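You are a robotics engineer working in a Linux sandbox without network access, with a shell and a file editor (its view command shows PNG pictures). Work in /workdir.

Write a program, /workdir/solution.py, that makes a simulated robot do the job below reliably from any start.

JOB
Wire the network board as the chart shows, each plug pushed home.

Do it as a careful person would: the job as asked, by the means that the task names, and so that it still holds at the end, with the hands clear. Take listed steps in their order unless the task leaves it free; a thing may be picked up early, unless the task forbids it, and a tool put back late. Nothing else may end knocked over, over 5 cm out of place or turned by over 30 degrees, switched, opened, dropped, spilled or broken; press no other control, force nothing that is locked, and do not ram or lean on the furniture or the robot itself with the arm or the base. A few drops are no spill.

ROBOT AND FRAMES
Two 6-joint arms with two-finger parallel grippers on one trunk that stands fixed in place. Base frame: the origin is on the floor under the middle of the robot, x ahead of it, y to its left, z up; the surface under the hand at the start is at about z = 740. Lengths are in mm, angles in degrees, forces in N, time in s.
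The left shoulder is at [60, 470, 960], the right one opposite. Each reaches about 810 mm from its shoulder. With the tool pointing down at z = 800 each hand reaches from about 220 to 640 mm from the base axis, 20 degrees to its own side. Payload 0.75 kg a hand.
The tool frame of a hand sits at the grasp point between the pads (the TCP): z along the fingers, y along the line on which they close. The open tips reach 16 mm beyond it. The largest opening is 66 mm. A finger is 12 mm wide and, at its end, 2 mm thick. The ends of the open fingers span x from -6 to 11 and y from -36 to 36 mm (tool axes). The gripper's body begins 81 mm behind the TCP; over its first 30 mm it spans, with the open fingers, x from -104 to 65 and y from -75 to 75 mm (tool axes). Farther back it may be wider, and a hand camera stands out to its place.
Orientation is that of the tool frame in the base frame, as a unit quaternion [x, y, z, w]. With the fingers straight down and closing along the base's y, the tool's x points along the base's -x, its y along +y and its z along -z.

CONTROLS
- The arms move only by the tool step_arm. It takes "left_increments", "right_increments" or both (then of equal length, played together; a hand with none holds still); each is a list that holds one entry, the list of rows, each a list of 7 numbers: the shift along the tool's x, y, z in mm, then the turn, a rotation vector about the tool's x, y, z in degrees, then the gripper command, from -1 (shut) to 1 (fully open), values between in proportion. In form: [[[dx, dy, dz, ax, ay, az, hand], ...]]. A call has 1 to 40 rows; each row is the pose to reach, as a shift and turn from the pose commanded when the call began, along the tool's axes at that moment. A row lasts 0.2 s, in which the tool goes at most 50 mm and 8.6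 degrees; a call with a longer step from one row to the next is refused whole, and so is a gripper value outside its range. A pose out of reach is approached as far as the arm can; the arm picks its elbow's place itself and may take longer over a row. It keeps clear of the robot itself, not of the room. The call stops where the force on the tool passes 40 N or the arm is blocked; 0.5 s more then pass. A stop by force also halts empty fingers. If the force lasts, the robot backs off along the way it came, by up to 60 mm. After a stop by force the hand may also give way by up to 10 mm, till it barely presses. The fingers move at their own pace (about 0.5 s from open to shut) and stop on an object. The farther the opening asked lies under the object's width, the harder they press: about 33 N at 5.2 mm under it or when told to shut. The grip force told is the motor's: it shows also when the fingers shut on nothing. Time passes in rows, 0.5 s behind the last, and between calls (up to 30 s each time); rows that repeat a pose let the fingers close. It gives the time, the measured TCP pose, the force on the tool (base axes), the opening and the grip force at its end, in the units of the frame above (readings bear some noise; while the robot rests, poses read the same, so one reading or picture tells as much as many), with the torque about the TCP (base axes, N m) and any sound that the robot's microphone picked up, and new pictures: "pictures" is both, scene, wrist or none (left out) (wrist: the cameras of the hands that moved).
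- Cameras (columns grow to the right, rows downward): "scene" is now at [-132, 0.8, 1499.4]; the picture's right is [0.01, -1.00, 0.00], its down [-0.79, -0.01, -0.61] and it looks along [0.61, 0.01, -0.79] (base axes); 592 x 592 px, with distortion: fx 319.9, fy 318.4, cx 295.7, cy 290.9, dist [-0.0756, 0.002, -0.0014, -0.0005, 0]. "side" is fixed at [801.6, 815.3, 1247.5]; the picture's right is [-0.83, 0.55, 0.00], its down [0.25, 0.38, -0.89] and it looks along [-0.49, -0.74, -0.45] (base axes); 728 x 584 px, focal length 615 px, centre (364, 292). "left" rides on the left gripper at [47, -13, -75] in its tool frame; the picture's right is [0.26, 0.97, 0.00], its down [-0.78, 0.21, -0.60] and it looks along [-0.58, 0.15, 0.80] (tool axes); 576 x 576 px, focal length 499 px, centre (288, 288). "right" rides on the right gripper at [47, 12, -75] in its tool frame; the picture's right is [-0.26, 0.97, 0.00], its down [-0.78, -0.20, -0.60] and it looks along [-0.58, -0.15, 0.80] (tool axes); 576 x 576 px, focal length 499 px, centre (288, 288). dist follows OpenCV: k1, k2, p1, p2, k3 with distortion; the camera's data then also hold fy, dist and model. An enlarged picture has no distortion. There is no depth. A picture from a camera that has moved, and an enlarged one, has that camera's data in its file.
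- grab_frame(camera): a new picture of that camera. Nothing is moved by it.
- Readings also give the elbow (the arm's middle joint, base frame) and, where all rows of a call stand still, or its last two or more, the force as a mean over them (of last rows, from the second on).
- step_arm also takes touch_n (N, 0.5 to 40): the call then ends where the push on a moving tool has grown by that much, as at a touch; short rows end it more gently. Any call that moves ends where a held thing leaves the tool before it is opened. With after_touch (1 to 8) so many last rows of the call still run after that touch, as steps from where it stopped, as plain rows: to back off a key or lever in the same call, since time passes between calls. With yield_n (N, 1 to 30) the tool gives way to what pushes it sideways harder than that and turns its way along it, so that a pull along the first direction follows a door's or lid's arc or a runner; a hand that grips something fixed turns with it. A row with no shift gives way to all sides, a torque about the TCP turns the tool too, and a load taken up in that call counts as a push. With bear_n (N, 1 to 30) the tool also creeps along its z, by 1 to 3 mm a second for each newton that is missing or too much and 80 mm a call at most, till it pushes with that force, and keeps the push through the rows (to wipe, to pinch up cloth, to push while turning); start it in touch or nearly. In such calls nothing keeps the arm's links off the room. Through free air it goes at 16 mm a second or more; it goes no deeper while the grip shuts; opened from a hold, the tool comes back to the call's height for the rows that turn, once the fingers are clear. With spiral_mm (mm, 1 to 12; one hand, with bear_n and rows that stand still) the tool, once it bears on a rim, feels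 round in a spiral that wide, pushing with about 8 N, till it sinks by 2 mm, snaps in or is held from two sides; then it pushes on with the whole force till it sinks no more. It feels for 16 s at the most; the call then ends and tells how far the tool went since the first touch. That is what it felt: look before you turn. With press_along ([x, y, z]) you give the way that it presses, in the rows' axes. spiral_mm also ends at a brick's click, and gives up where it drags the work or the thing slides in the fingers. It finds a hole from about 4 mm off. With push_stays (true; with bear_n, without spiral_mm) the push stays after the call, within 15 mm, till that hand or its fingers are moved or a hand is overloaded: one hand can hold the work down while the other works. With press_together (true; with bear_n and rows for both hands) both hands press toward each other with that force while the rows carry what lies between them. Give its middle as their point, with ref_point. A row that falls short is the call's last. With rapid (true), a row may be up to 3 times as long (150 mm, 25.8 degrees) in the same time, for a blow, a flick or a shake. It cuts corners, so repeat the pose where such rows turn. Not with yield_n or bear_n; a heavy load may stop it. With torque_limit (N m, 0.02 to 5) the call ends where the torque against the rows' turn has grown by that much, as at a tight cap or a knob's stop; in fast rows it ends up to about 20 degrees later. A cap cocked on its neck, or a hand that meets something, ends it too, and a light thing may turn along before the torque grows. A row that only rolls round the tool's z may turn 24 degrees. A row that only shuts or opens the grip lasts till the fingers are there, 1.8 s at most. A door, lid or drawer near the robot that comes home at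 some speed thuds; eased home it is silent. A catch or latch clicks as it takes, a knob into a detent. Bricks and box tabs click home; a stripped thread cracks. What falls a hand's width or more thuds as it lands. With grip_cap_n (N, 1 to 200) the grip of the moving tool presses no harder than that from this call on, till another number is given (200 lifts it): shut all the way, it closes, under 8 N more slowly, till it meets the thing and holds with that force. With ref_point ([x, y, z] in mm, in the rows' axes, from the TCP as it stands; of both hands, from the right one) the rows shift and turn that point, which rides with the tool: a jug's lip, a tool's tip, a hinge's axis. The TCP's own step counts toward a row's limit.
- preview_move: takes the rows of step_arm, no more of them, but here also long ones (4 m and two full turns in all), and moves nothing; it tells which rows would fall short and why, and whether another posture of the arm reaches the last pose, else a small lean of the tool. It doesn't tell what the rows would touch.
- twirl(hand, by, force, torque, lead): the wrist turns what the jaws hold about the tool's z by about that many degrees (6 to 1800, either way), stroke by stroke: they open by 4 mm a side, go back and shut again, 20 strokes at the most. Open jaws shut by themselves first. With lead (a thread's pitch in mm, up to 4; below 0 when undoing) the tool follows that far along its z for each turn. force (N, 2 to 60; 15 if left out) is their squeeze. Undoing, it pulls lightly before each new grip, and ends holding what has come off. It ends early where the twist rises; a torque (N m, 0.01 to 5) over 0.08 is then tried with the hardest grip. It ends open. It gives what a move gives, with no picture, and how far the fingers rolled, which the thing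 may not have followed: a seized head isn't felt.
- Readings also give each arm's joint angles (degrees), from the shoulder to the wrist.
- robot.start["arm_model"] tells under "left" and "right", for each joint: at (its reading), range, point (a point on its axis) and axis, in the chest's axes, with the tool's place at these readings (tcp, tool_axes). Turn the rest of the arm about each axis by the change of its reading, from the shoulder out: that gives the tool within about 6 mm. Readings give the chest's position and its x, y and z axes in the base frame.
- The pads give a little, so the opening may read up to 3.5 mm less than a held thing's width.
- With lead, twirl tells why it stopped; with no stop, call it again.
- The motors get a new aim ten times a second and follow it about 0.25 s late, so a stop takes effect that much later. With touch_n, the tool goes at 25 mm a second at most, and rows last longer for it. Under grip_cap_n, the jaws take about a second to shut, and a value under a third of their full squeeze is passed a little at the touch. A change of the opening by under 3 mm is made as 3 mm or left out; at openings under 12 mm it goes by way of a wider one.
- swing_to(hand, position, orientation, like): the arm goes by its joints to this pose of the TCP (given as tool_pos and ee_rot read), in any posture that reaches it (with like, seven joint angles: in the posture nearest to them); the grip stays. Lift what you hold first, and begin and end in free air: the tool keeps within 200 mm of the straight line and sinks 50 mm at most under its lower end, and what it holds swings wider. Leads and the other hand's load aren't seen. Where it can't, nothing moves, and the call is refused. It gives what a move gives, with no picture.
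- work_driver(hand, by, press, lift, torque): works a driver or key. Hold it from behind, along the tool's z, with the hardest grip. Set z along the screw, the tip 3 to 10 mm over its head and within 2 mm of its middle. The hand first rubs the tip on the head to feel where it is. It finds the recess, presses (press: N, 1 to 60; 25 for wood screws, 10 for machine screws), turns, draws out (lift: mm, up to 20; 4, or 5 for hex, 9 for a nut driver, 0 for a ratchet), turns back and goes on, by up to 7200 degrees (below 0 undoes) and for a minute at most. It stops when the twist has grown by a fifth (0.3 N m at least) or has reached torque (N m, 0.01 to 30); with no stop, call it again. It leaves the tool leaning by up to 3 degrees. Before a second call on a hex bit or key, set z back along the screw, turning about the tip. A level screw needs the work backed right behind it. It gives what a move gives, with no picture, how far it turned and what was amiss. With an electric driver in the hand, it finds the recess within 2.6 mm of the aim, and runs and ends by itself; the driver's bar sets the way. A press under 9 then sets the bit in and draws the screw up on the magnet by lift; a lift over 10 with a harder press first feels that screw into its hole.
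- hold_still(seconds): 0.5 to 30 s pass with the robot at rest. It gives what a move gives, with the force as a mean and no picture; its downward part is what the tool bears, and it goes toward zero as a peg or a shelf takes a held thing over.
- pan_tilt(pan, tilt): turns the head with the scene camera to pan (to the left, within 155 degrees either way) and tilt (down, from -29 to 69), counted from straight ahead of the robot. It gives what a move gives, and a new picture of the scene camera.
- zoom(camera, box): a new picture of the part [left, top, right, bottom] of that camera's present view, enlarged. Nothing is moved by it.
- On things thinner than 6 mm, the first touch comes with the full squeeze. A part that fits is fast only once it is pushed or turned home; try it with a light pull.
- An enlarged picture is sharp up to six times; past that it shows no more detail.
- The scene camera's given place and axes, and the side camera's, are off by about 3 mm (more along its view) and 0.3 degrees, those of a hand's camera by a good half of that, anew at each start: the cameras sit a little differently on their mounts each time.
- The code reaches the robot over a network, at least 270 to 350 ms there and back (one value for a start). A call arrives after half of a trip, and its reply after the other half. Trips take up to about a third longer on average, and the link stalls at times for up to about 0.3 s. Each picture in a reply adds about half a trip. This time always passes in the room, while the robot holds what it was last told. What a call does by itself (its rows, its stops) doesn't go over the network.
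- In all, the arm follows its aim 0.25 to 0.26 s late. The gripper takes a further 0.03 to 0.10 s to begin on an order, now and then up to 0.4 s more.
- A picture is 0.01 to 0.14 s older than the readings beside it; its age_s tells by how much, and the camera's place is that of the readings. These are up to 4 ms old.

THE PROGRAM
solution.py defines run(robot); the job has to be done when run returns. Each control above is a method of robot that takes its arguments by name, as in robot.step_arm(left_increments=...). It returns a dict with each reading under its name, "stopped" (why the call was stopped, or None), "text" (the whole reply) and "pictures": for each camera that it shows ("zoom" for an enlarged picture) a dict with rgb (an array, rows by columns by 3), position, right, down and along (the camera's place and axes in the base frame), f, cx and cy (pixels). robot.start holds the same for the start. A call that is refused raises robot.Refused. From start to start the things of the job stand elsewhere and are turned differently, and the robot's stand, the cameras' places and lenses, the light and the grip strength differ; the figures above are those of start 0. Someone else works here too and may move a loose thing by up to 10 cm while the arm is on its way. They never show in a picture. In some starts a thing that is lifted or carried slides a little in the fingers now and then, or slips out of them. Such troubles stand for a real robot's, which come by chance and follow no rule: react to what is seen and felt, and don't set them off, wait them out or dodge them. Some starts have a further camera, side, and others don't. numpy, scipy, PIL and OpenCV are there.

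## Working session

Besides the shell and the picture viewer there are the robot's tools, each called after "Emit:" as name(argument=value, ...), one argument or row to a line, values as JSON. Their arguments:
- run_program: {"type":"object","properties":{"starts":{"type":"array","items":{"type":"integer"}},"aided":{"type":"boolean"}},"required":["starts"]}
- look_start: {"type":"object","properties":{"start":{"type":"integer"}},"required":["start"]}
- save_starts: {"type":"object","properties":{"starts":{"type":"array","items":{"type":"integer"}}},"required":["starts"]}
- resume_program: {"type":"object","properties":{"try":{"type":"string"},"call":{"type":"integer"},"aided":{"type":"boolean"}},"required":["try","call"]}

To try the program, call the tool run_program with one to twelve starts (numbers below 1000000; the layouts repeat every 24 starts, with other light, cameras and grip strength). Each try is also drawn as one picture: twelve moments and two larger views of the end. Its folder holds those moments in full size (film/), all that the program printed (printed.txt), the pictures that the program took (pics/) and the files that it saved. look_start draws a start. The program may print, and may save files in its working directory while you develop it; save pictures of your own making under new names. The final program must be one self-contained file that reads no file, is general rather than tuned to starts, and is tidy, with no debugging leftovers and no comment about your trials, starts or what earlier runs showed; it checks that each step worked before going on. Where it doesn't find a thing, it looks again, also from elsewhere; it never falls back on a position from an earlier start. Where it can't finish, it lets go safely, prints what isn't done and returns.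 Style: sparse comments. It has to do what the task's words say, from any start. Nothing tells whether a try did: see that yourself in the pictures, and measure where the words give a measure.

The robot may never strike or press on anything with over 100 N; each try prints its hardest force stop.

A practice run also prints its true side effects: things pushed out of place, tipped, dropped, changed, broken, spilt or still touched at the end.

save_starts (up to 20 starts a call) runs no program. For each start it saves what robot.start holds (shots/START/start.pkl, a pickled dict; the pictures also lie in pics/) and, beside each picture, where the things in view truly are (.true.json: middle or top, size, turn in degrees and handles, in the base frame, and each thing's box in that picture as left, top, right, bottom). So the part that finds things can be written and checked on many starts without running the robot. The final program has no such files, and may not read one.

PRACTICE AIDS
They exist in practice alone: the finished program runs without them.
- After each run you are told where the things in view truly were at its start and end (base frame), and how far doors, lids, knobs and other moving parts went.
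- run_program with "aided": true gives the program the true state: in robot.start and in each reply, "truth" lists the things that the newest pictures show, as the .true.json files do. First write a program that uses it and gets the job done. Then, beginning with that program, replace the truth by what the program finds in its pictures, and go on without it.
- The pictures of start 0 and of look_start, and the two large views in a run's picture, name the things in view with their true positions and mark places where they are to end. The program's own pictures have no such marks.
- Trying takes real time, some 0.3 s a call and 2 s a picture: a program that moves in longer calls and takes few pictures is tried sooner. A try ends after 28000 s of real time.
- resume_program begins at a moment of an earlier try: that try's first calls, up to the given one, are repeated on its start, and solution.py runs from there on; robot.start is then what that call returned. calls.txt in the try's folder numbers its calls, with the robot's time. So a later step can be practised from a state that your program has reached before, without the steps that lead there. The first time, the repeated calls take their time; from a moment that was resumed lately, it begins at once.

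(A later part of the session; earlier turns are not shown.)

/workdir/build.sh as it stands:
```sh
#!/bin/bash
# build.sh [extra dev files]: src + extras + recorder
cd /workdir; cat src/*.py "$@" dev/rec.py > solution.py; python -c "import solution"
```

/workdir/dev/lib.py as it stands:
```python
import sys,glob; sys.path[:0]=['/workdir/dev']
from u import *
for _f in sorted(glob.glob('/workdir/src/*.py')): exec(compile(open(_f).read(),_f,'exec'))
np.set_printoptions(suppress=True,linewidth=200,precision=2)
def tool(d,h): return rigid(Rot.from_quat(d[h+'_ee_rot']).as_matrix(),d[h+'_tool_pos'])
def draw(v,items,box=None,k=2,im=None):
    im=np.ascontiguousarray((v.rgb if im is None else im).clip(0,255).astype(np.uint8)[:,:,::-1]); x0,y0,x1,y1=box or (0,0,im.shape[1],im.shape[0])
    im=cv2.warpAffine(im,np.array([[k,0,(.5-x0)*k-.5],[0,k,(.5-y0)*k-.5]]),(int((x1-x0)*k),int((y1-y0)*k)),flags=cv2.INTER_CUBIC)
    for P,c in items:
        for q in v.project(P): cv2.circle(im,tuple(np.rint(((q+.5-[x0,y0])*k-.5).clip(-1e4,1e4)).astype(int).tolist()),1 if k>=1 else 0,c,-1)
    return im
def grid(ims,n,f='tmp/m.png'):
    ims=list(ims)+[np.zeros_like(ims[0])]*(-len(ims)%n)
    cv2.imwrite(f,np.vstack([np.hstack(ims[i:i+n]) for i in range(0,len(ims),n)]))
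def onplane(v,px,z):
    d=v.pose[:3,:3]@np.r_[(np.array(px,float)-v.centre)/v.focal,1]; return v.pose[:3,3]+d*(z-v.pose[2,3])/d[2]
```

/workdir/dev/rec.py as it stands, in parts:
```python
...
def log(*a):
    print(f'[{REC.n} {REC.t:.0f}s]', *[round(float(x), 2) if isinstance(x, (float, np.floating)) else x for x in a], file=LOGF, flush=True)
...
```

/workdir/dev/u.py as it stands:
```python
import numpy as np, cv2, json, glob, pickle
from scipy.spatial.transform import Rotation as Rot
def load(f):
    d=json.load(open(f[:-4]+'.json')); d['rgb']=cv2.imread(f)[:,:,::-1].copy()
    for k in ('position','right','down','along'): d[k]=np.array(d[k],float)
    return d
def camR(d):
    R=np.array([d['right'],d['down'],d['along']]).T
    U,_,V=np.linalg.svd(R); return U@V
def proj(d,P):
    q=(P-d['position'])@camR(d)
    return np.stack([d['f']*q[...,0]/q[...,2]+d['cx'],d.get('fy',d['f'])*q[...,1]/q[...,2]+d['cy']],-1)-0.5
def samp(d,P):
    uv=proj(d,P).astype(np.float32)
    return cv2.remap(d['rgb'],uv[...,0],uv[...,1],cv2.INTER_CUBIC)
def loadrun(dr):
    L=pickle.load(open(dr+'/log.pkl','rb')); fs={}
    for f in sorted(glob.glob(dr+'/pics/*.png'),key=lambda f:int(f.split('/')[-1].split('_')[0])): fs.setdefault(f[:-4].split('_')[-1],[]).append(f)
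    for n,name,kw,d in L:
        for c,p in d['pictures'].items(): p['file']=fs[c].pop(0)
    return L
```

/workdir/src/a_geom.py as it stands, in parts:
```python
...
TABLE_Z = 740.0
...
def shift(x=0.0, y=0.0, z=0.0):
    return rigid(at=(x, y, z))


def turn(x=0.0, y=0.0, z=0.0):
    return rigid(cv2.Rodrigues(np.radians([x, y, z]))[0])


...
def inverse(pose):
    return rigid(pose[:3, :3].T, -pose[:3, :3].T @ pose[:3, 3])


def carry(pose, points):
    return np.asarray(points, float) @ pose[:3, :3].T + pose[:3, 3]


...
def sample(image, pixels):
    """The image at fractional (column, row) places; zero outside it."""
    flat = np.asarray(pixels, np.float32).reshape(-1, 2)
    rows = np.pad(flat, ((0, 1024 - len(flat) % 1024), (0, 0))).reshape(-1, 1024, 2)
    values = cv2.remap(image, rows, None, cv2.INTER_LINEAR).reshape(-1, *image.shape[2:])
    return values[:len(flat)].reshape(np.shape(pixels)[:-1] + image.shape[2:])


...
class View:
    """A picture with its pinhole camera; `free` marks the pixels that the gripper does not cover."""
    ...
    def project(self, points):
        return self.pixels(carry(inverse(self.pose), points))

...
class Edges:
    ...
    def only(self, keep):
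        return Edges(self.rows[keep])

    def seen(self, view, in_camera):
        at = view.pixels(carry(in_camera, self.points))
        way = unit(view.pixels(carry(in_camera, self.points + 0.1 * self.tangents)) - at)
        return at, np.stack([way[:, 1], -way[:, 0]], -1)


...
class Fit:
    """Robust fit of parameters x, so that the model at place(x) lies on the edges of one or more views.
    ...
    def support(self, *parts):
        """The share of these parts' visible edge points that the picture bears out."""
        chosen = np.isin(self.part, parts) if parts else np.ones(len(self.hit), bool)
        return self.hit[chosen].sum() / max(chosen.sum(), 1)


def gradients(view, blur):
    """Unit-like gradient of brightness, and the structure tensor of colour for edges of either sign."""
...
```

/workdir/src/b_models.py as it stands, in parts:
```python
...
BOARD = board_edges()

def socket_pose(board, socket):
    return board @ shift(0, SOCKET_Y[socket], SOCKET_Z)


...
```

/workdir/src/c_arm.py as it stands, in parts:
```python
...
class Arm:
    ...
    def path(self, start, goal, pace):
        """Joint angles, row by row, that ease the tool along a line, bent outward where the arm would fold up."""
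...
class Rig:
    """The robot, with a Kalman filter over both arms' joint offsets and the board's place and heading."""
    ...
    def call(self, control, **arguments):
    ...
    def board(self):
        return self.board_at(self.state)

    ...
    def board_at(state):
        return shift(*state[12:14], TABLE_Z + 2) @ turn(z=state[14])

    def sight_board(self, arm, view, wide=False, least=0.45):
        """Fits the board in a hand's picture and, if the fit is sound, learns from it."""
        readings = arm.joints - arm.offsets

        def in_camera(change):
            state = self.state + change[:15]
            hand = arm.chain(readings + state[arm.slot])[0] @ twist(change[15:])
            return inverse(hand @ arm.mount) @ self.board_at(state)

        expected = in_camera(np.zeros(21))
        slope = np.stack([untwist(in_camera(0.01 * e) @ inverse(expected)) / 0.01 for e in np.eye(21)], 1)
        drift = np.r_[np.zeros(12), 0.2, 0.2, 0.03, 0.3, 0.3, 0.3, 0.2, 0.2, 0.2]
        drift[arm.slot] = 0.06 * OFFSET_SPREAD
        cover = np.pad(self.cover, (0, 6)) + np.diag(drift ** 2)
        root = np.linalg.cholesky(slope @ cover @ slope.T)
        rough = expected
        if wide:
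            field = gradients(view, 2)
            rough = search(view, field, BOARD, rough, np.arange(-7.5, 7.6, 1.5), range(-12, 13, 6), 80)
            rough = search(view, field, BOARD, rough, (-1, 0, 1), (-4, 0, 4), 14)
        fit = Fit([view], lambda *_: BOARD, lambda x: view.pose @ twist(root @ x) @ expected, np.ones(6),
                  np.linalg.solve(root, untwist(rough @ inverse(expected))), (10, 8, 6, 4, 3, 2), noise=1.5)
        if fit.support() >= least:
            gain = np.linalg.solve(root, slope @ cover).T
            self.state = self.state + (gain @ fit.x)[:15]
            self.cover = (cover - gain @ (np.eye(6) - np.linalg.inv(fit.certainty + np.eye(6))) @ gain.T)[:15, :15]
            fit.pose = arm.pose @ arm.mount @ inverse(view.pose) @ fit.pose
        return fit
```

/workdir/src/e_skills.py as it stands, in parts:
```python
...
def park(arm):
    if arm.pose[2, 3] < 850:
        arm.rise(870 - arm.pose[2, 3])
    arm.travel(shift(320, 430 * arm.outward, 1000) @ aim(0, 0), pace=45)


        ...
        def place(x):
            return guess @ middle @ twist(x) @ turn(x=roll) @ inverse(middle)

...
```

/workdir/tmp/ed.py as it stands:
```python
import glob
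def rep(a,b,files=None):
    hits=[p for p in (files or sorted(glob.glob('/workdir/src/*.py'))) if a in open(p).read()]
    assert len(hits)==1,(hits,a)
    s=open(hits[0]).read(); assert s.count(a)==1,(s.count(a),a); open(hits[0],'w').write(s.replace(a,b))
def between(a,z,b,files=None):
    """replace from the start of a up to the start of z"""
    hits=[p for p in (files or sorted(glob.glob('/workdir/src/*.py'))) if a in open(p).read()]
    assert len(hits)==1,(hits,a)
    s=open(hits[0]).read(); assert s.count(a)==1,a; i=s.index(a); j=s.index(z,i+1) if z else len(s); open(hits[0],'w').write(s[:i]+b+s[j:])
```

```bash
cd /workdir && for s in 0 1 4 7; do echo; tmp/lg 017_start$s "READY|push|end|>>|SETB|regrip|====|Trace|shut" 125 | grep -v "as was asked" | cut -d' ' -f3-; done
```

```text
===== black 8 [363.0 -135.0 745.0 90.0 0.0 0.] [30, 35, 40, 45, 25] [(0.0, 30, 0), (1.0, 35, 0)]
shut 9.7 [-0.7 -1.9 -0.3 -0.2 0 0.0 ] [358.7 -136.7 742.5 89.5 1.8 -3.7]
READY 8 [-11.5 -2.8 -2.6 0 0 -0.4] 31.96 [53.85 49.26 72.31 -37.6 45.49 78.28]
push 4 [-8.7 -1.8 -1.1 0.2 0.2 -0.4] [-4.0 0 -1.] [0.0 0.0 0.] [0.1 0.2 -0.3] [-1.0 3.0 26.]
push 8 [-8.1 -1.1 -0.6 0.1 0 -0.1] [-9.0 -1.0 0.] [0 0 -0.] [0.1 0.2 -0.3] [2.0 2.0 27.]
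push 12 [-7.7 -0.9 0.2 0.2 0.1 -0.2] [-12.0 -1.0 -1.] [0 0 -0.] [0.2 0.2 -0.4] [11.0 -1.0 30.]
push 15 [-7.5 -0.8 0.2 0.2 0.1 -0.1] [-14.0 0.0 -2.] [0 -1.0 -0.] [0.2 0.2 -0.4] [11.0 -1.0 29.]
push 18 [-5.4 -0.3 0.6 0.4 -0.1 0.2] [-16.0 1.0 -2.] [0 -1.0 -1.] [0.0 0.2 -0.3] [7.0 4.0 26.]
push 21 [-4.7 -0.6 0.4 0.4 0 -0.1] [-21.0 -1.0 -1.] [0 0 -2.] [-0.1 0.2 -0.4] [7.0 5.0 26.]
push 24 [-3.5 -0.7 0.5 0.3 -0.2 -0.2] [-21.0 -2.0 -2.] [0 -1.0 -2.] [-0.1 0.2 -0.4] [11.0 3.0 27.]
push 26 [-2.7 -0.4 0.3 0.6 -0.1 -0.4] [-21.0 -3.0 -1.] [0 -2.0 -2.] [-0.2 0.2 -0.4] [10.0 5.0 28.]
>> heard: snap
push 28 [-1.1 -0.4 0.6 0.8 -0.5 -0.4] [-19.0 1.0 -2.] [0 -3.0 -3.] [-0.4 0.2 -0.4] [9.0 6.0 28.]
end True [-1.2 -0.1 0.4 0.0 -0.1 -0.2] ([[491.0, -50.0, 774.0], 89], [([573.0, 51.0], -91.0)])
===== blue 2 [473.8 426.9 747.0 95.2 0.0 0.0 ] [30, 35, 40, 45, 25] [(6.4806883110903595, 10, -16), (7.365579164789
shut 12.0 [0.8 -0.7 -2.6 0.0 -0.1 0.1] [473.0 426.7 746.6 96.9 -3.1 0.5]
regrip 13.9 [0.4 0.6 1.0 0.4 0.0 -0.1] [56.4 42.16 113.51 -15.99 -68.73 -82.75]
READY 2 [-13.7 -1.1 0 -0.5 -0.1 0 ] 29.78 [36.8 31.5 108.94 -50.29 22.12 80.01]
push 4 [-9.0 0.6 0.0 0.0 0.2 -0.2] [-2.0 1.0 -0.] [0.0 0.0 0.] [0.5 -0.2 -0.5] [-2.0 -5.0 26.]
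push 8 [-8.5 0.4 0.2 0 0.1 -0.3] [-3.0 -2.0 -3.] [0.0 0.0 -0.] [0.5 -0.1 -0.5] [4.0 -1.0 26.]
push 12 [-7.8 0.5 -0.2 -0.3 0.2 -0.1] [-8.0 0 -2.] [0 0 -1.] [0.2 0 -0.5] [3.0 -5.0 26.]
push 15 [-5.8 0.5 -0.3 -0.3 -0.2 -0.5] [-8.0 -2.0 -3.] [0 -1.0 -2.] [0.3 0.1 -0.6] [7.0 -2.0 27.]
push 18 [-4.3 0.3 0.1 -0.3 -0.2 -0.4] [-13.0 1.0 -2.] [0 -1.0 -3.] [0.2 0.1 -0.6] [2.0 -10.0 26.]
push 21 [-2.9 0.5 -0.2 -0.3 0.0 -0.4] [-15.0 -1.0 -1.] [0 -1.0 -3.] [0.3 0.3 -0.8] [16.0 3.0 29.]
push 24 [-2.1 0.3 0 -0.4 0.1 -0.4] [-19.0 1.0 0.] [0 -1.0 -4.] [0.3 0.1 -0.9] [13.0 -3.0 27.]
push 26 [-0.4 0.2 -0.3 -0.4 0.0 -0.7] [-18.0 -1.0 -2.] [0 -1.0 -3.] [0.2 0.2 -0.9] [13.0 -4.0 28.]
>> heard: snap
push 28 [1.7 0.4 -0.3 -0.4 0.0 -0.5] [-19.0 -1.0 -3.] [0 -2.0 -4.] [-0.2 0.5 -0.9] [8.0 -10.0 29.]
end True [1.7 0.5 -0.2 -0.2 0.0 -0.4] ([[495.0, 229.0, 774.0], 89], [([573.0, 51.0], -91.0)])

===== black 8 [363.0 -135.0 745.0 90.0 0.0 0.] [30, 35, 40, 45, 25] [(0.0, 30, 0), (1.0, 35, 0)]
shut 9.7 [-1.1 -0.3 -0.1 -0.1 0.1 0.0 ] [365.6 -137.0 747.3 90.3 -0.8 2.1]
READY 8 [-10.9 -0.6 -0.4 0.1 -0.1 -0.2] 24.86 [50.54 54.68 58.15 -24.31 53.84 63.78]
push 4 [-7.5 0.7 1.4 -0.1 0.0 0.0 ] [-5.0 -2.0 -0.] [0.0 0.0 0.] [0.8 1.1 0.1] [2.0 1.0 28.]
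push 8 [-7.3 0.8 1.1 0.1 0.0 0.1] [-6.0 3.0 -0.] [0 -1.0 -0.] [0.9 1.2 0.1] [1.0 3.0 26.]
push 12 [-7.3 0.5 0.6 0.1 0.0 0.1] [-12.0 0.0 -0.] [0.0 0.0 -0.] [0.9 1.4 -0.1] [5.0 2.0 27.]
push 15 [-7.0 0.5 0.4 0.2 0.0 0.1] [-16.0 -1.0 -1.] [0.0 0.0 -0.] [0.9 1.4 -0.1] [5.0 4.0 27.]
push 18 [-6.1 0.3 0.0 0.2 -0.1 0.1] [-15.0 3.0 -2.] [0 0 -1.] [0.8 1.5 -0.1] [12.0 -1.0 29.]
push 21 [-3.2 -0.1 -0.4 0.5 -0.3 0.3] [-14.0 5.0 -2.] [0.0 1.0 -1.] [0.7 1.5 0 ] [7.0 5.0 27.]
push 24 [-2.5 -0.1 -0.5 0.5 -0.2 0 ] [-25.0 -5.0 -3.] [0.0 2.0 -2.] [0.7 1.6 -0.1] [7.0 6.0 27.]
push 26 [-0.5 -0.4 -0.4 0.6 -0.5 -0.2] [-20.0 0.0 -3.] [0.0 0.0 -3.] [0.6 1.6 -0.2] [9.0 5.0 28.]
>> heard: snap
push 28 [1.2 0.1 -0.2 0.6 -0.7 -0.3] [-26.0 -6.0 -1.] [0.0 0.0 -4.] [0 1.6 -0.1] [7.0 7.0 28.]
end True [0.6 0.1 0.3 0 0.1 0.0 ] ([[508.0, -39.0, 774.0], 90], [([591.0, 61.0], -91.0)])
===== blue 2 [436.2 303.9 747.0 84.8 0.0 0.0 ] [30, 35, 40, 45, 25] [(0.0, 30, 0), (1.0, 20, 0)]
shut 11.8 [0.4 0.1 0.7 -0.2 -0.4 -0.2] [439.0 300.1 747.7 86.1 0.3 -0.1]
regrip 13.9 [0.4 -0.7 1.2 0.0 -0.1 0.0 ] [55.14 39.32 114.15 -15.92 -63.98 -82.3 ]
READY 2 [-14.7 -1.4 -0.4 0.3 0.1 -0.2] 29.82 [34.21 33.5 104.69 -44.96 22.37 72.38]
push 4 [-9.3 -0.2 -0.3 0.1 0.1 -0.3] [-2.0 0 -2.] [0.0 0.0 0.] [0.2 -0.7 -0.6] [3.0 1.0 27.]
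push 8 [-8.6 0 -0.5 0.1 0.1 -0.4] [-4.0 -1.0 -3.] [0 0 -0.] [0.2 -0.7 -0.5] [1.0 -4.0 28.]
push 12 [-7.5 -0.1 -0.2 -0.2 -0.1 -0.3] [-7.0 -1.0 -2.] [0 0 -1.] [0.2 -0.7 -0.4] [6.0 -3.0 29.]
push 15 [-7.3 -0.2 -0.3 -0.2 -0.1 -0.2] [-13.0 1.0 -2.] [0 -1.0 -2.] [0.0 -0.7 -0.3] [2.0 -7.0 28.]
push 18 [-5.7 -0.3 0 -0.1 0.1 -0.2] [-12.0 0 -4.] [0 -1.0 -3.] [-0.1 -0.8 -0.2] [3.0 -8.0 26.]
push 21 [-4.0 -0.1 -0.3 -0.3 -0.2 -0.4] [-14.0 -2.0 -2.] [0 -1.0 -4.] [-0.1 -0.7 -0.2] [8.0 -5.0 27.]
push 24 [-2.5 -0.3 -0.5 -0.3 -0.2 -0.3] [-17.0 0 -1.] [0 -1.0 -4.] [-0.3 -0.6 -0.2] [5.0 -10.0 28.]
push 26 [-2.4 -0.4 -0.6 -0.3 0 -0.4] [-23.0 2.0 1.] [0 -2.0 -5.] [-0.5 -0.5 -0.1] [7.0 -10.0 28.]
push 28 [-0.8 -0.5 -0.4 -0.4 -0.3 -0.6] [-17.0 -3.0 -4.] [0 -1.0 -4.] [-0.6 -0.4 -0.1] [11.0 -7.0 31.]
push 30 [-0.4 -0.6 -0.5 -0.1 -0.1 -0.4] [-26.0 2.0 -0.] [0 -2.0 -6.] [-1.0 -0.2 -0.1] [5.0 -13.0 30.]
>> heard: snap
push 32 [1.7 -0.6 -0.7 -0.7 -0.4 -0.3] [-21.0 -2.0 -3.] [0 -2.0 -6.] [-1.1 0.2 -0.2] [8.0 -10.0 32.]
end True [1.0 0.2 -0.3 0.0 0.0 -0.2] ([[516.0, 240.0, 774.0], 89], [([591.0, 61.0], -91.0)])

===== black 8 [363.4 -132.0 745.0 92.9 0.0 0.0 ] [30, 35, 40, 45, 25] [(0.0, 30, 0), (1.0, 35, 0)]
shut 9.6 [-1.2 -1.8 -0.5 0.4 -0.4 0.2] [362.5 -131.4 745.1 94.1 -0.3 -1.6]
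READY 8 [-11.1 0.2 -0.1 0.2 -0.2 -0.3] 30.18 [47.55 41.65 86.43 -38.83 37.96 77.43]
push 4 [-7.3 -0.1 -0.3 0.1 0.1 -0.1] [-4.0 -2.0 0.] [0.0 0.0 0.] [-1.1 0.3 -0.1] [0 2.0 26.]
push 8 [-6.6 -0.4 0.2 0.1 0.1 -0.2] [-9.0 0 0.] [0 -1.0 0.] [-1.2 0.3 0.0 ] [5.0 1.0 25.]
push 12 [-6.4 -0.3 0.1 0.2 0.1 -0.3] [-12.0 0.0 -1.] [0 -1.0 0.] [-1.2 0.2 0 ] [10.0 -2.0 26.]
push 15 [-6.4 -0.3 -0.1 0.1 0.1 -0.1] [-14.0 1.0 -2.] [0 -1.0 -0.] [-1.2 0.2 0.1] [9.0 1.0 26.]
push 18 [-5.4 -0.2 -0.4 0.5 0.1 -0.2] [-17.0 0 -3.] [0 0 -1.] [-1.2 0.1 0.1] [11.0 0 26.]
push 21 [-2.9 0 0.1 0.1 -0.1 0.3] [-15.0 6.0 -5.] [0 -1.0 -2.] [-1.5 0.1 0.2] [10.0 3.0 27.]
push 24 [-1.7 0 -0.6 0.7 0 0.1] [-20.0 1.0 -2.] [0.0 1.0 -3.] [-1.5 -0.3 0.2] [12.0 2.0 27.]
>> heard: snap
push 26 [0.6 0.0 -0.3 0.7 -0.1 0.3] [-21.0 1.0 -2.] [0.0 1.0 -4.] [-1.6 -0.4 0.2] [17.0 -1.0 28.]
end True [0.6 0.1 0.1 0.2 0.1 -0.1] ([[499.0, -120.0, 774.0], 90], [([584.0, -21.0], -92.0)])
===== blue 2 [432.0 319.0 747.0 90.0 0.0 0.] [30, 35, 40, 45, 25] [(0.0, 30, 0), (1.0, 20, 0)]
shut 11.8 [-0.4 1.2 -0.5 -0.2 -0.1 -0.3] [430.4 320.2 745.2 90.4 -2.5 2.4]
regrip 13.8 [-0.6 0.1 -0.1 0.2 -0.1 -0.1] [55.0 40.54 113.03 -16.98 -65.5 97.36]
READY 2 [-13.6 0.1 -0.5 0.2 -0.1 0 ] 28.74 [42.39 38.92 93.02 -37.66 30.93 70.43]
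push 4 [-8.6 1.0 -0.5 0 0.1 0.1] [-4.0 1.0 -1.] [0.0 0.0 0.] [0.3 -0.3 -0.5] [0 -2.0 27.]
push 8 [-8.3 1.0 -0.5 -0.1 0.1 0.2] [-7.0 1.0 -2.] [0.0 0.0 -0.] [0.2 -0.3 -0.4] [2.0 -2.0 27.]
push 12 [-6.9 1.1 -0.6 -0.1 0 -0.3] [-8.0 -2.0 -3.] [0.0 1.0 -1.] [0.2 -0.2 -0.4] [8.0 -1.0 29.]
push 15 [-5.8 0.9 -0.6 -0.4 -0.1 -0.2] [-12.0 0.0 -3.] [0 0 -2.] [0.0 -0.2 -0.3] [6.0 -3.0 25.]
push 18 [-3.6 0.8 -0.8 -0.4 0 -0.2] [-13.0 -1.0 -3.] [0 0 -3.] [0.0 -0.2 -0.3] [10.0 -2.0 27.]
push 21 [-2.1 0.7 -0.9 -0.3 0 -0.2] [-18.0 1.0 -2.] [0 0 -4.] [0.0 -0.2 -0.4] [8.0 -4.0 27.]
push 24 [-1.1 1.0 -1.2 -0.4 0 -0.2] [-20.0 -1.0 -1.] [0 0 -4.] [-0.1 -0.1 -0.4] [9.0 -5.0 27.]
>> heard: snap
push 26 [1.7 0.9 -1.2 -0.6 -0.1 -0.3] [-19.0 -2.0 -2.] [0 -1.0 -5.] [-0.2 0 -0.4] [11.0 -5.0 29.]
end True [1.4 0.9 -0.6 -0.1 0 -0.2] ([[510.0, 159.0, 775.0], 88], [([584.0, -21.0], -92.0)])

===== black 8 [363.0 -185.0 745.0 90.0 0.0 0.] [30, 35, 40, 45, 25] [(0.0, 30, 0), (1.0, 35, 0)]
shut 9.7 [-1.4 1.0 0.8 -0.2 0.3 0.0 ] [360.5 -186.5 745.6 89.7 0.8 2.2]
READY 8 [-11.5 -0.5 -1.0 -0.2 0.0 0.0 ] 30.18 [41.57 35.05 100.21 -44.1 28.3 77.56]
push 4 [-8.2 -1.7 -0.7 -0.1 0.1 -0.1] [-2.0 0 -1.] [0.0 0.0 0.] [0.0 0.3 -0.2] [0.0 2.0 26.]
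push 8 [-8.1 -1.7 -0.7 0.0 0.1 -0.2] [-6.0 0.0 0.] [0.0 0 -0.] [0.0 0.4 -0.2] [-1.0 6.0 27.]
push 12 [-7.7 -1.4 -0.3 0.1 0.1 -0.1] [-11.0 0.0 -1.] [0 0.0 -0.] [-0.1 0.6 0.1] [1.0 7.0 26.]
push 15 [-7.2 -1.0 0.1 0 -0.1 0.1] [-12.0 1.0 -2.] [0 0.0 -1.] [-0.1 0.6 0.1] [2.0 8.0 27.]
push 18 [-6.1 -0.9 -0.1 0.3 -0.2 0.1] [-13.0 1.0 -4.] [0 1.0 -1.] [-0.2 0.6 0.2] [3.0 9.0 27.]
push 21 [-5.4 -1.0 0.1 0.6 -0.1 0.0 ] [-17.0 0 -2.] [0 1.0 -2.] [-0.2 0.7 0.2] [6.0 7.0 26.]
push 24 [-4.7 -0.8 -0.2 0.5 0 0.2] [-18.0 1.0 -1.] [0 1.0 -3.] [-0.4 0.7 0.1] [10.0 5.0 27.]
push 26 [-4.2 -1.0 -0.3 0.4 0 0.1] [-22.0 -1.0 -1.] [0 1.0 -4.] [-0.6 0.6 0.1] [12.0 5.0 29.]
>> heard: snap
push 28 [-1.3 -0.8 -0.2 0.6 -0.4 0.1] [-19.0 2.0 -2.] [0 1.0 -4.] [-0.8 0.7 -0.1] [8.0 9.0 29.]
end True [-1.4 -0.2 0.2 0.2 0 -0.1] ([[499.0, -179.0, 774.0], 91], [([580.0, -76.0], -89.0)])
===== blue 2 [444.8 379.9 747.0 81.9 0.0 0.0 ] [30, 35, 40, 45, 25] [(2.0, 30, -8), (3.0, 20, -8)]
shut 11.9 [-0.5 3.0 -3.8 -0.1 -0.4 -0.1] [447.0 379.6 746.1 79.3 -2.0 -1.5]
regrip 13.8 [2.4 -1.5 0.9 0.2 0.2 0.4] [55.12 39.57 113.8 -15.99 -62.81 97.07]
READY 2 [-13.5 0.3 -0.3 0.4 0 0.2] 31.58 [49.8 44.7 83.11 -40.86 38.43 80.02]
push 4 [-10.3 -0.6 -0.5 0 0.1 -0.1] [-2.0 -1.0 -1.] [0.0 0.0 0.] [-0.2 0.3 -0.6] [5.0 2.0 29.]
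push 8 [-9.5 -0.7 -0.5 -0.2 0.2 -0.3] [-8.0 1.0 1.] [0.0 0 -0.] [-0.3 0.4 -0.5] [5.0 0 26.]
push 12 [-7.2 -0.5 -0.3 -0.3 0 -0.5] [-6.0 -4.0 -3.] [0.0 0 -0.] [-0.4 0.5 -0.5] [8.0 1.0 25.]
push 15 [-6.5 -0.7 -0.2 -0.3 0 -0.4] [-14.0 2.0 -3.] [0.0 -1.0 -1.] [-0.4 0.6 -0.5] [6.0 -2.0 25.]
push 18 [-5.8 -0.8 -0.5 -0.7 0 0 ] [-15.0 0 -3.] [0.0 -1.0 -2.] [-0.8 0.6 -0.5] [8.0 -3.0 24.]
push 21 [-4.8 -0.9 -0.4 -0.7 0 -0.3] [-17.0 -2.0 -2.] [0.0 -1.0 -3.] [-0.8 0.7 -0.5] [13.0 0.0 26.]
push 24 [-2.5 -1.1 -0.2 -0.8 0 -0.4] [-20.0 0 -3.] [0.0 -1.0 -3.] [-1.3 0.8 -0.5] [6.0 -5.0 26.]
>> heard: snap
push 26 [-0.6 -0.8 -0.2 -0.8 -0.3 -0.3] [-19.0 -3.0 -2.] [0.0 -1.0 -4.] [-1.7 1.0 -0.7] [15.0 -1.0 28.]
end True [-1.1 -0.3 0.1 0 -0.1 -0.2] ([[498.0, 100.0, 773.0], 92], [([580.0, -76.0], -89.0)])
```

```bash
cd /workdir
cat > src/f_survey.py <<'E'


# ---------------------------------------------------------------- looking over the table

MAP_CORNER, MAP_SIZE = np.array([100, -650]), (620, 1300)  # the top view has one pixel to the millimetre
MAP_POINTS = np.dstack([np.indices(MAP_SIZE).transpose(1, 2, 0) + MAP_CORNER, np.full(MAP_SIZE, TABLE_Z + 6)])


def scene_views(rig):
    """Enlarged pictures of the head's camera that together show the table before the robot."""
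    scene = rig.scene
    corners = [(x, y, z) for x, z in ((205, TABLE_Z), (670, TABLE_Z + 40)) for y in (-590, 590)]
    pixels = scene.project(corners)
    (left, top), (right, bottom) = np.clip([pixels.min(0), pixels.max(0)], 0, len(scene.rgb) - 1).astype(int).tolist()
    side = bottom - top
    lefts = np.linspace(left, right - side, int(np.ceil((right - left) / (side - 12)))).astype(int).tolist()
    return [View(rig.call("zoom", camera="scene", box=[x, top, x + side, bottom])["pictures"]["zoom"]) for x in lefts]


def fit_board(views, place):
    fit = Fit(views, lambda *_: BOARD, lambda x: board_pose(place + x), [30, 30, 10], None, (8, 6, 4, 3, 3))
    return place + fit.x, fit.support()


def find_board(views):
    """Tries the board's edges at every place and heading; gives the best (x, y, heading) and its support."""
    edges = BOARD.only(slice(None, None, 3))
    spots = np.array([(x, y, 0) for x in range(360, 680, 5) for y in range(-200, 201, 5)])
    scores = {yaw: np.zeros(len(spots)) for yaw in np.arange(-18, 18.1, 1.5)}
    for view in views:
        field = np.ascontiguousarray(gradients(view, 3).transpose(1, 2, 0))
        for yaw, score in scores.items():
            _, normal = edges.seen(view, inverse(view.pose) @ board_pose((510, 0, yaw)))
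            (a, b), either = normal.T, edges.sign == 0
            weights = np.stack([edges.sign * a, edges.sign * b, either * (a * a - b * b), either * 2 * a * b], 1)
            for point, weight in zip(carry(board_pose((0, 0, yaw)), edges.points), weights):
                score += sample(field, view.project(spots + point)) @ weight
    best = sorted(scores, key=lambda yaw: -scores[yaw].max())[:3]
    return max((fit_board(views, np.r_[spots[scores[yaw].argmax(), :2], yaw]) for yaw in best), key=lambda fit: fit[1])


def colours_at(views, points):
    """The colour of each point in the view that has it nearest its middle, and whether any view shows it."""
    colours, best = np.zeros(points.shape, np.float32), np.zeros(points.shape[:-1], np.float32)
    for view in views:
        pixels = view.project(points)
        inside = sample(cv2.distanceTransform(np.uint8(view.free), cv2.DIST_L1, 3), pixels)
        colours[inside > best] = sample(view.rgb, pixels)[inside > best]
        best = np.maximum(best, inside)
    return colours, best > 0
E
PYTHONPATH=tmp python - <<'E'
from ed import *
rep('''def socket_pose(''','''def board_pose(place):
    return shift(place[0], place[1], TABLE_Z + 2) @ turn(z=place[2])


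def socket_pose(''')
between('''        return self.board_at(self.state)''','    def sight_board','''        return board_pose(self.state[12:])

''')
rep('self.board_at(state)','board_pose(state[12:])')
E
cat > dev/e10.py <<'E'


def main(rb):
    rig = Rig(rb)
    for arm in rig.arms: park(arm)
    rig.scene = View(rig.call('pan_tilt', pan=0, tilt=52)['pictures']['scene'])
    V = scene_views(rig); log(find_board(V))
E
./build.sh dev/e10.py; python - <<'E'
import sys,time; sys.path[:0]=['dev']
from lib import *
for s in (0,1,12,21):
    V=[View(load(f)) for f in sorted(glob.glob(f'runs/005_start{s}/pics/*zoom.png'))[:-1]]; t=time.time()
    b=[t for t in pickle.load(open(f'runs/005_start{s}/log.pkl','rb'))[0][3]['truth'] if 'board' in t['name']][0]
    print(s,find_board(V),b['centre'][0]-69,b['centre'][1],b['yaw']+90,time.time()-t)
print([(pickle.load(open(f'shots/{s}/start.pkl','rb'))['head pan, tilt']) for s in range(24)])
print([np.round(pickle.load(open(f'shots/{s}/start.pkl','rb'))['pictures']['scene']['f']) for s in range(24)])
print([np.round(pickle.load(open(f'shots/{s}/start.pkl','rb'))['right_tool_pos']).tolist() for s in range(0,24,3)])
E
```

```text
0 (array([504.54,  45.15,  -0.34]), np.float64(0.9403973509933775)) 504.0 51.0 -1.0 7.374004602432251
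1 (array([523.75,  58.9 ,  -1.3 ]), np.float64(0.9273927392739274)) 522.0 61.0 -1.0 7.298020124435425
12 (array([454.7 , -35.32,  -5.26]), np.float64(0.8610301263362488)) 453.0 -46.0 -5.0 7.352556943893433
21 (array([483.95, -78.67,  -1.17]), np.float64(0.9169859514687101)) 482.0 -83.0 -1.0 7.534048080444336
[[0.6, 52.1], [0.2, 42.9], [1.7, 51.6], [-1.4, 57.1], [0.0, 46.5], [4.7, 51.2], [-1.5, 57.3], [4.9, 52.0], [-2.8, 50.4], [1.9, 44.3], [-3.4, 44.0], [-2.7, 50.7], [2.8, 61.2], [-2.1, 48.2], [4.7, 47.7], [-5.0, 56.3], [0.2, 53.8], [0.4, 43.6], [0.9, 58.6], [-5.9, 50.0], [-2.4, 63.1], [-6.2, 55.8], [3.0, 48.8], [-1.1, 47.8]]
[np.float64(320.0), np.float64(311.0), np.float64(332.0), np.float64(331.0), np.float64(361.0), np.float64(326.0), np.float64(342.0), np.float64(301.0), np.float64(305.0), np.float64(306.0), np.float64(305.0), np.float64(322.0), np.float64(316.0), np.float64(309.0), np.float64(314.0), np.float64(326.0), np.float64(308.0), np.float64(304.0), np.float64(352.0), np.float64(317.0), np.float64(313.0), np.float64(354.0), np.float64(338.0), np.float64(352.0)]
[[348.0, -45.0, 973.0], [281.0, -65.0, 1060.0], [282.0, -58.0, 1061.0], [284.0, -46.0, 1041.0], [338.0, -101.0, 976.0], [339.0, -93.0, 974.0], [344.0, -74.0, 995.0], [334.0, -115.0, 1046.0]]
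```

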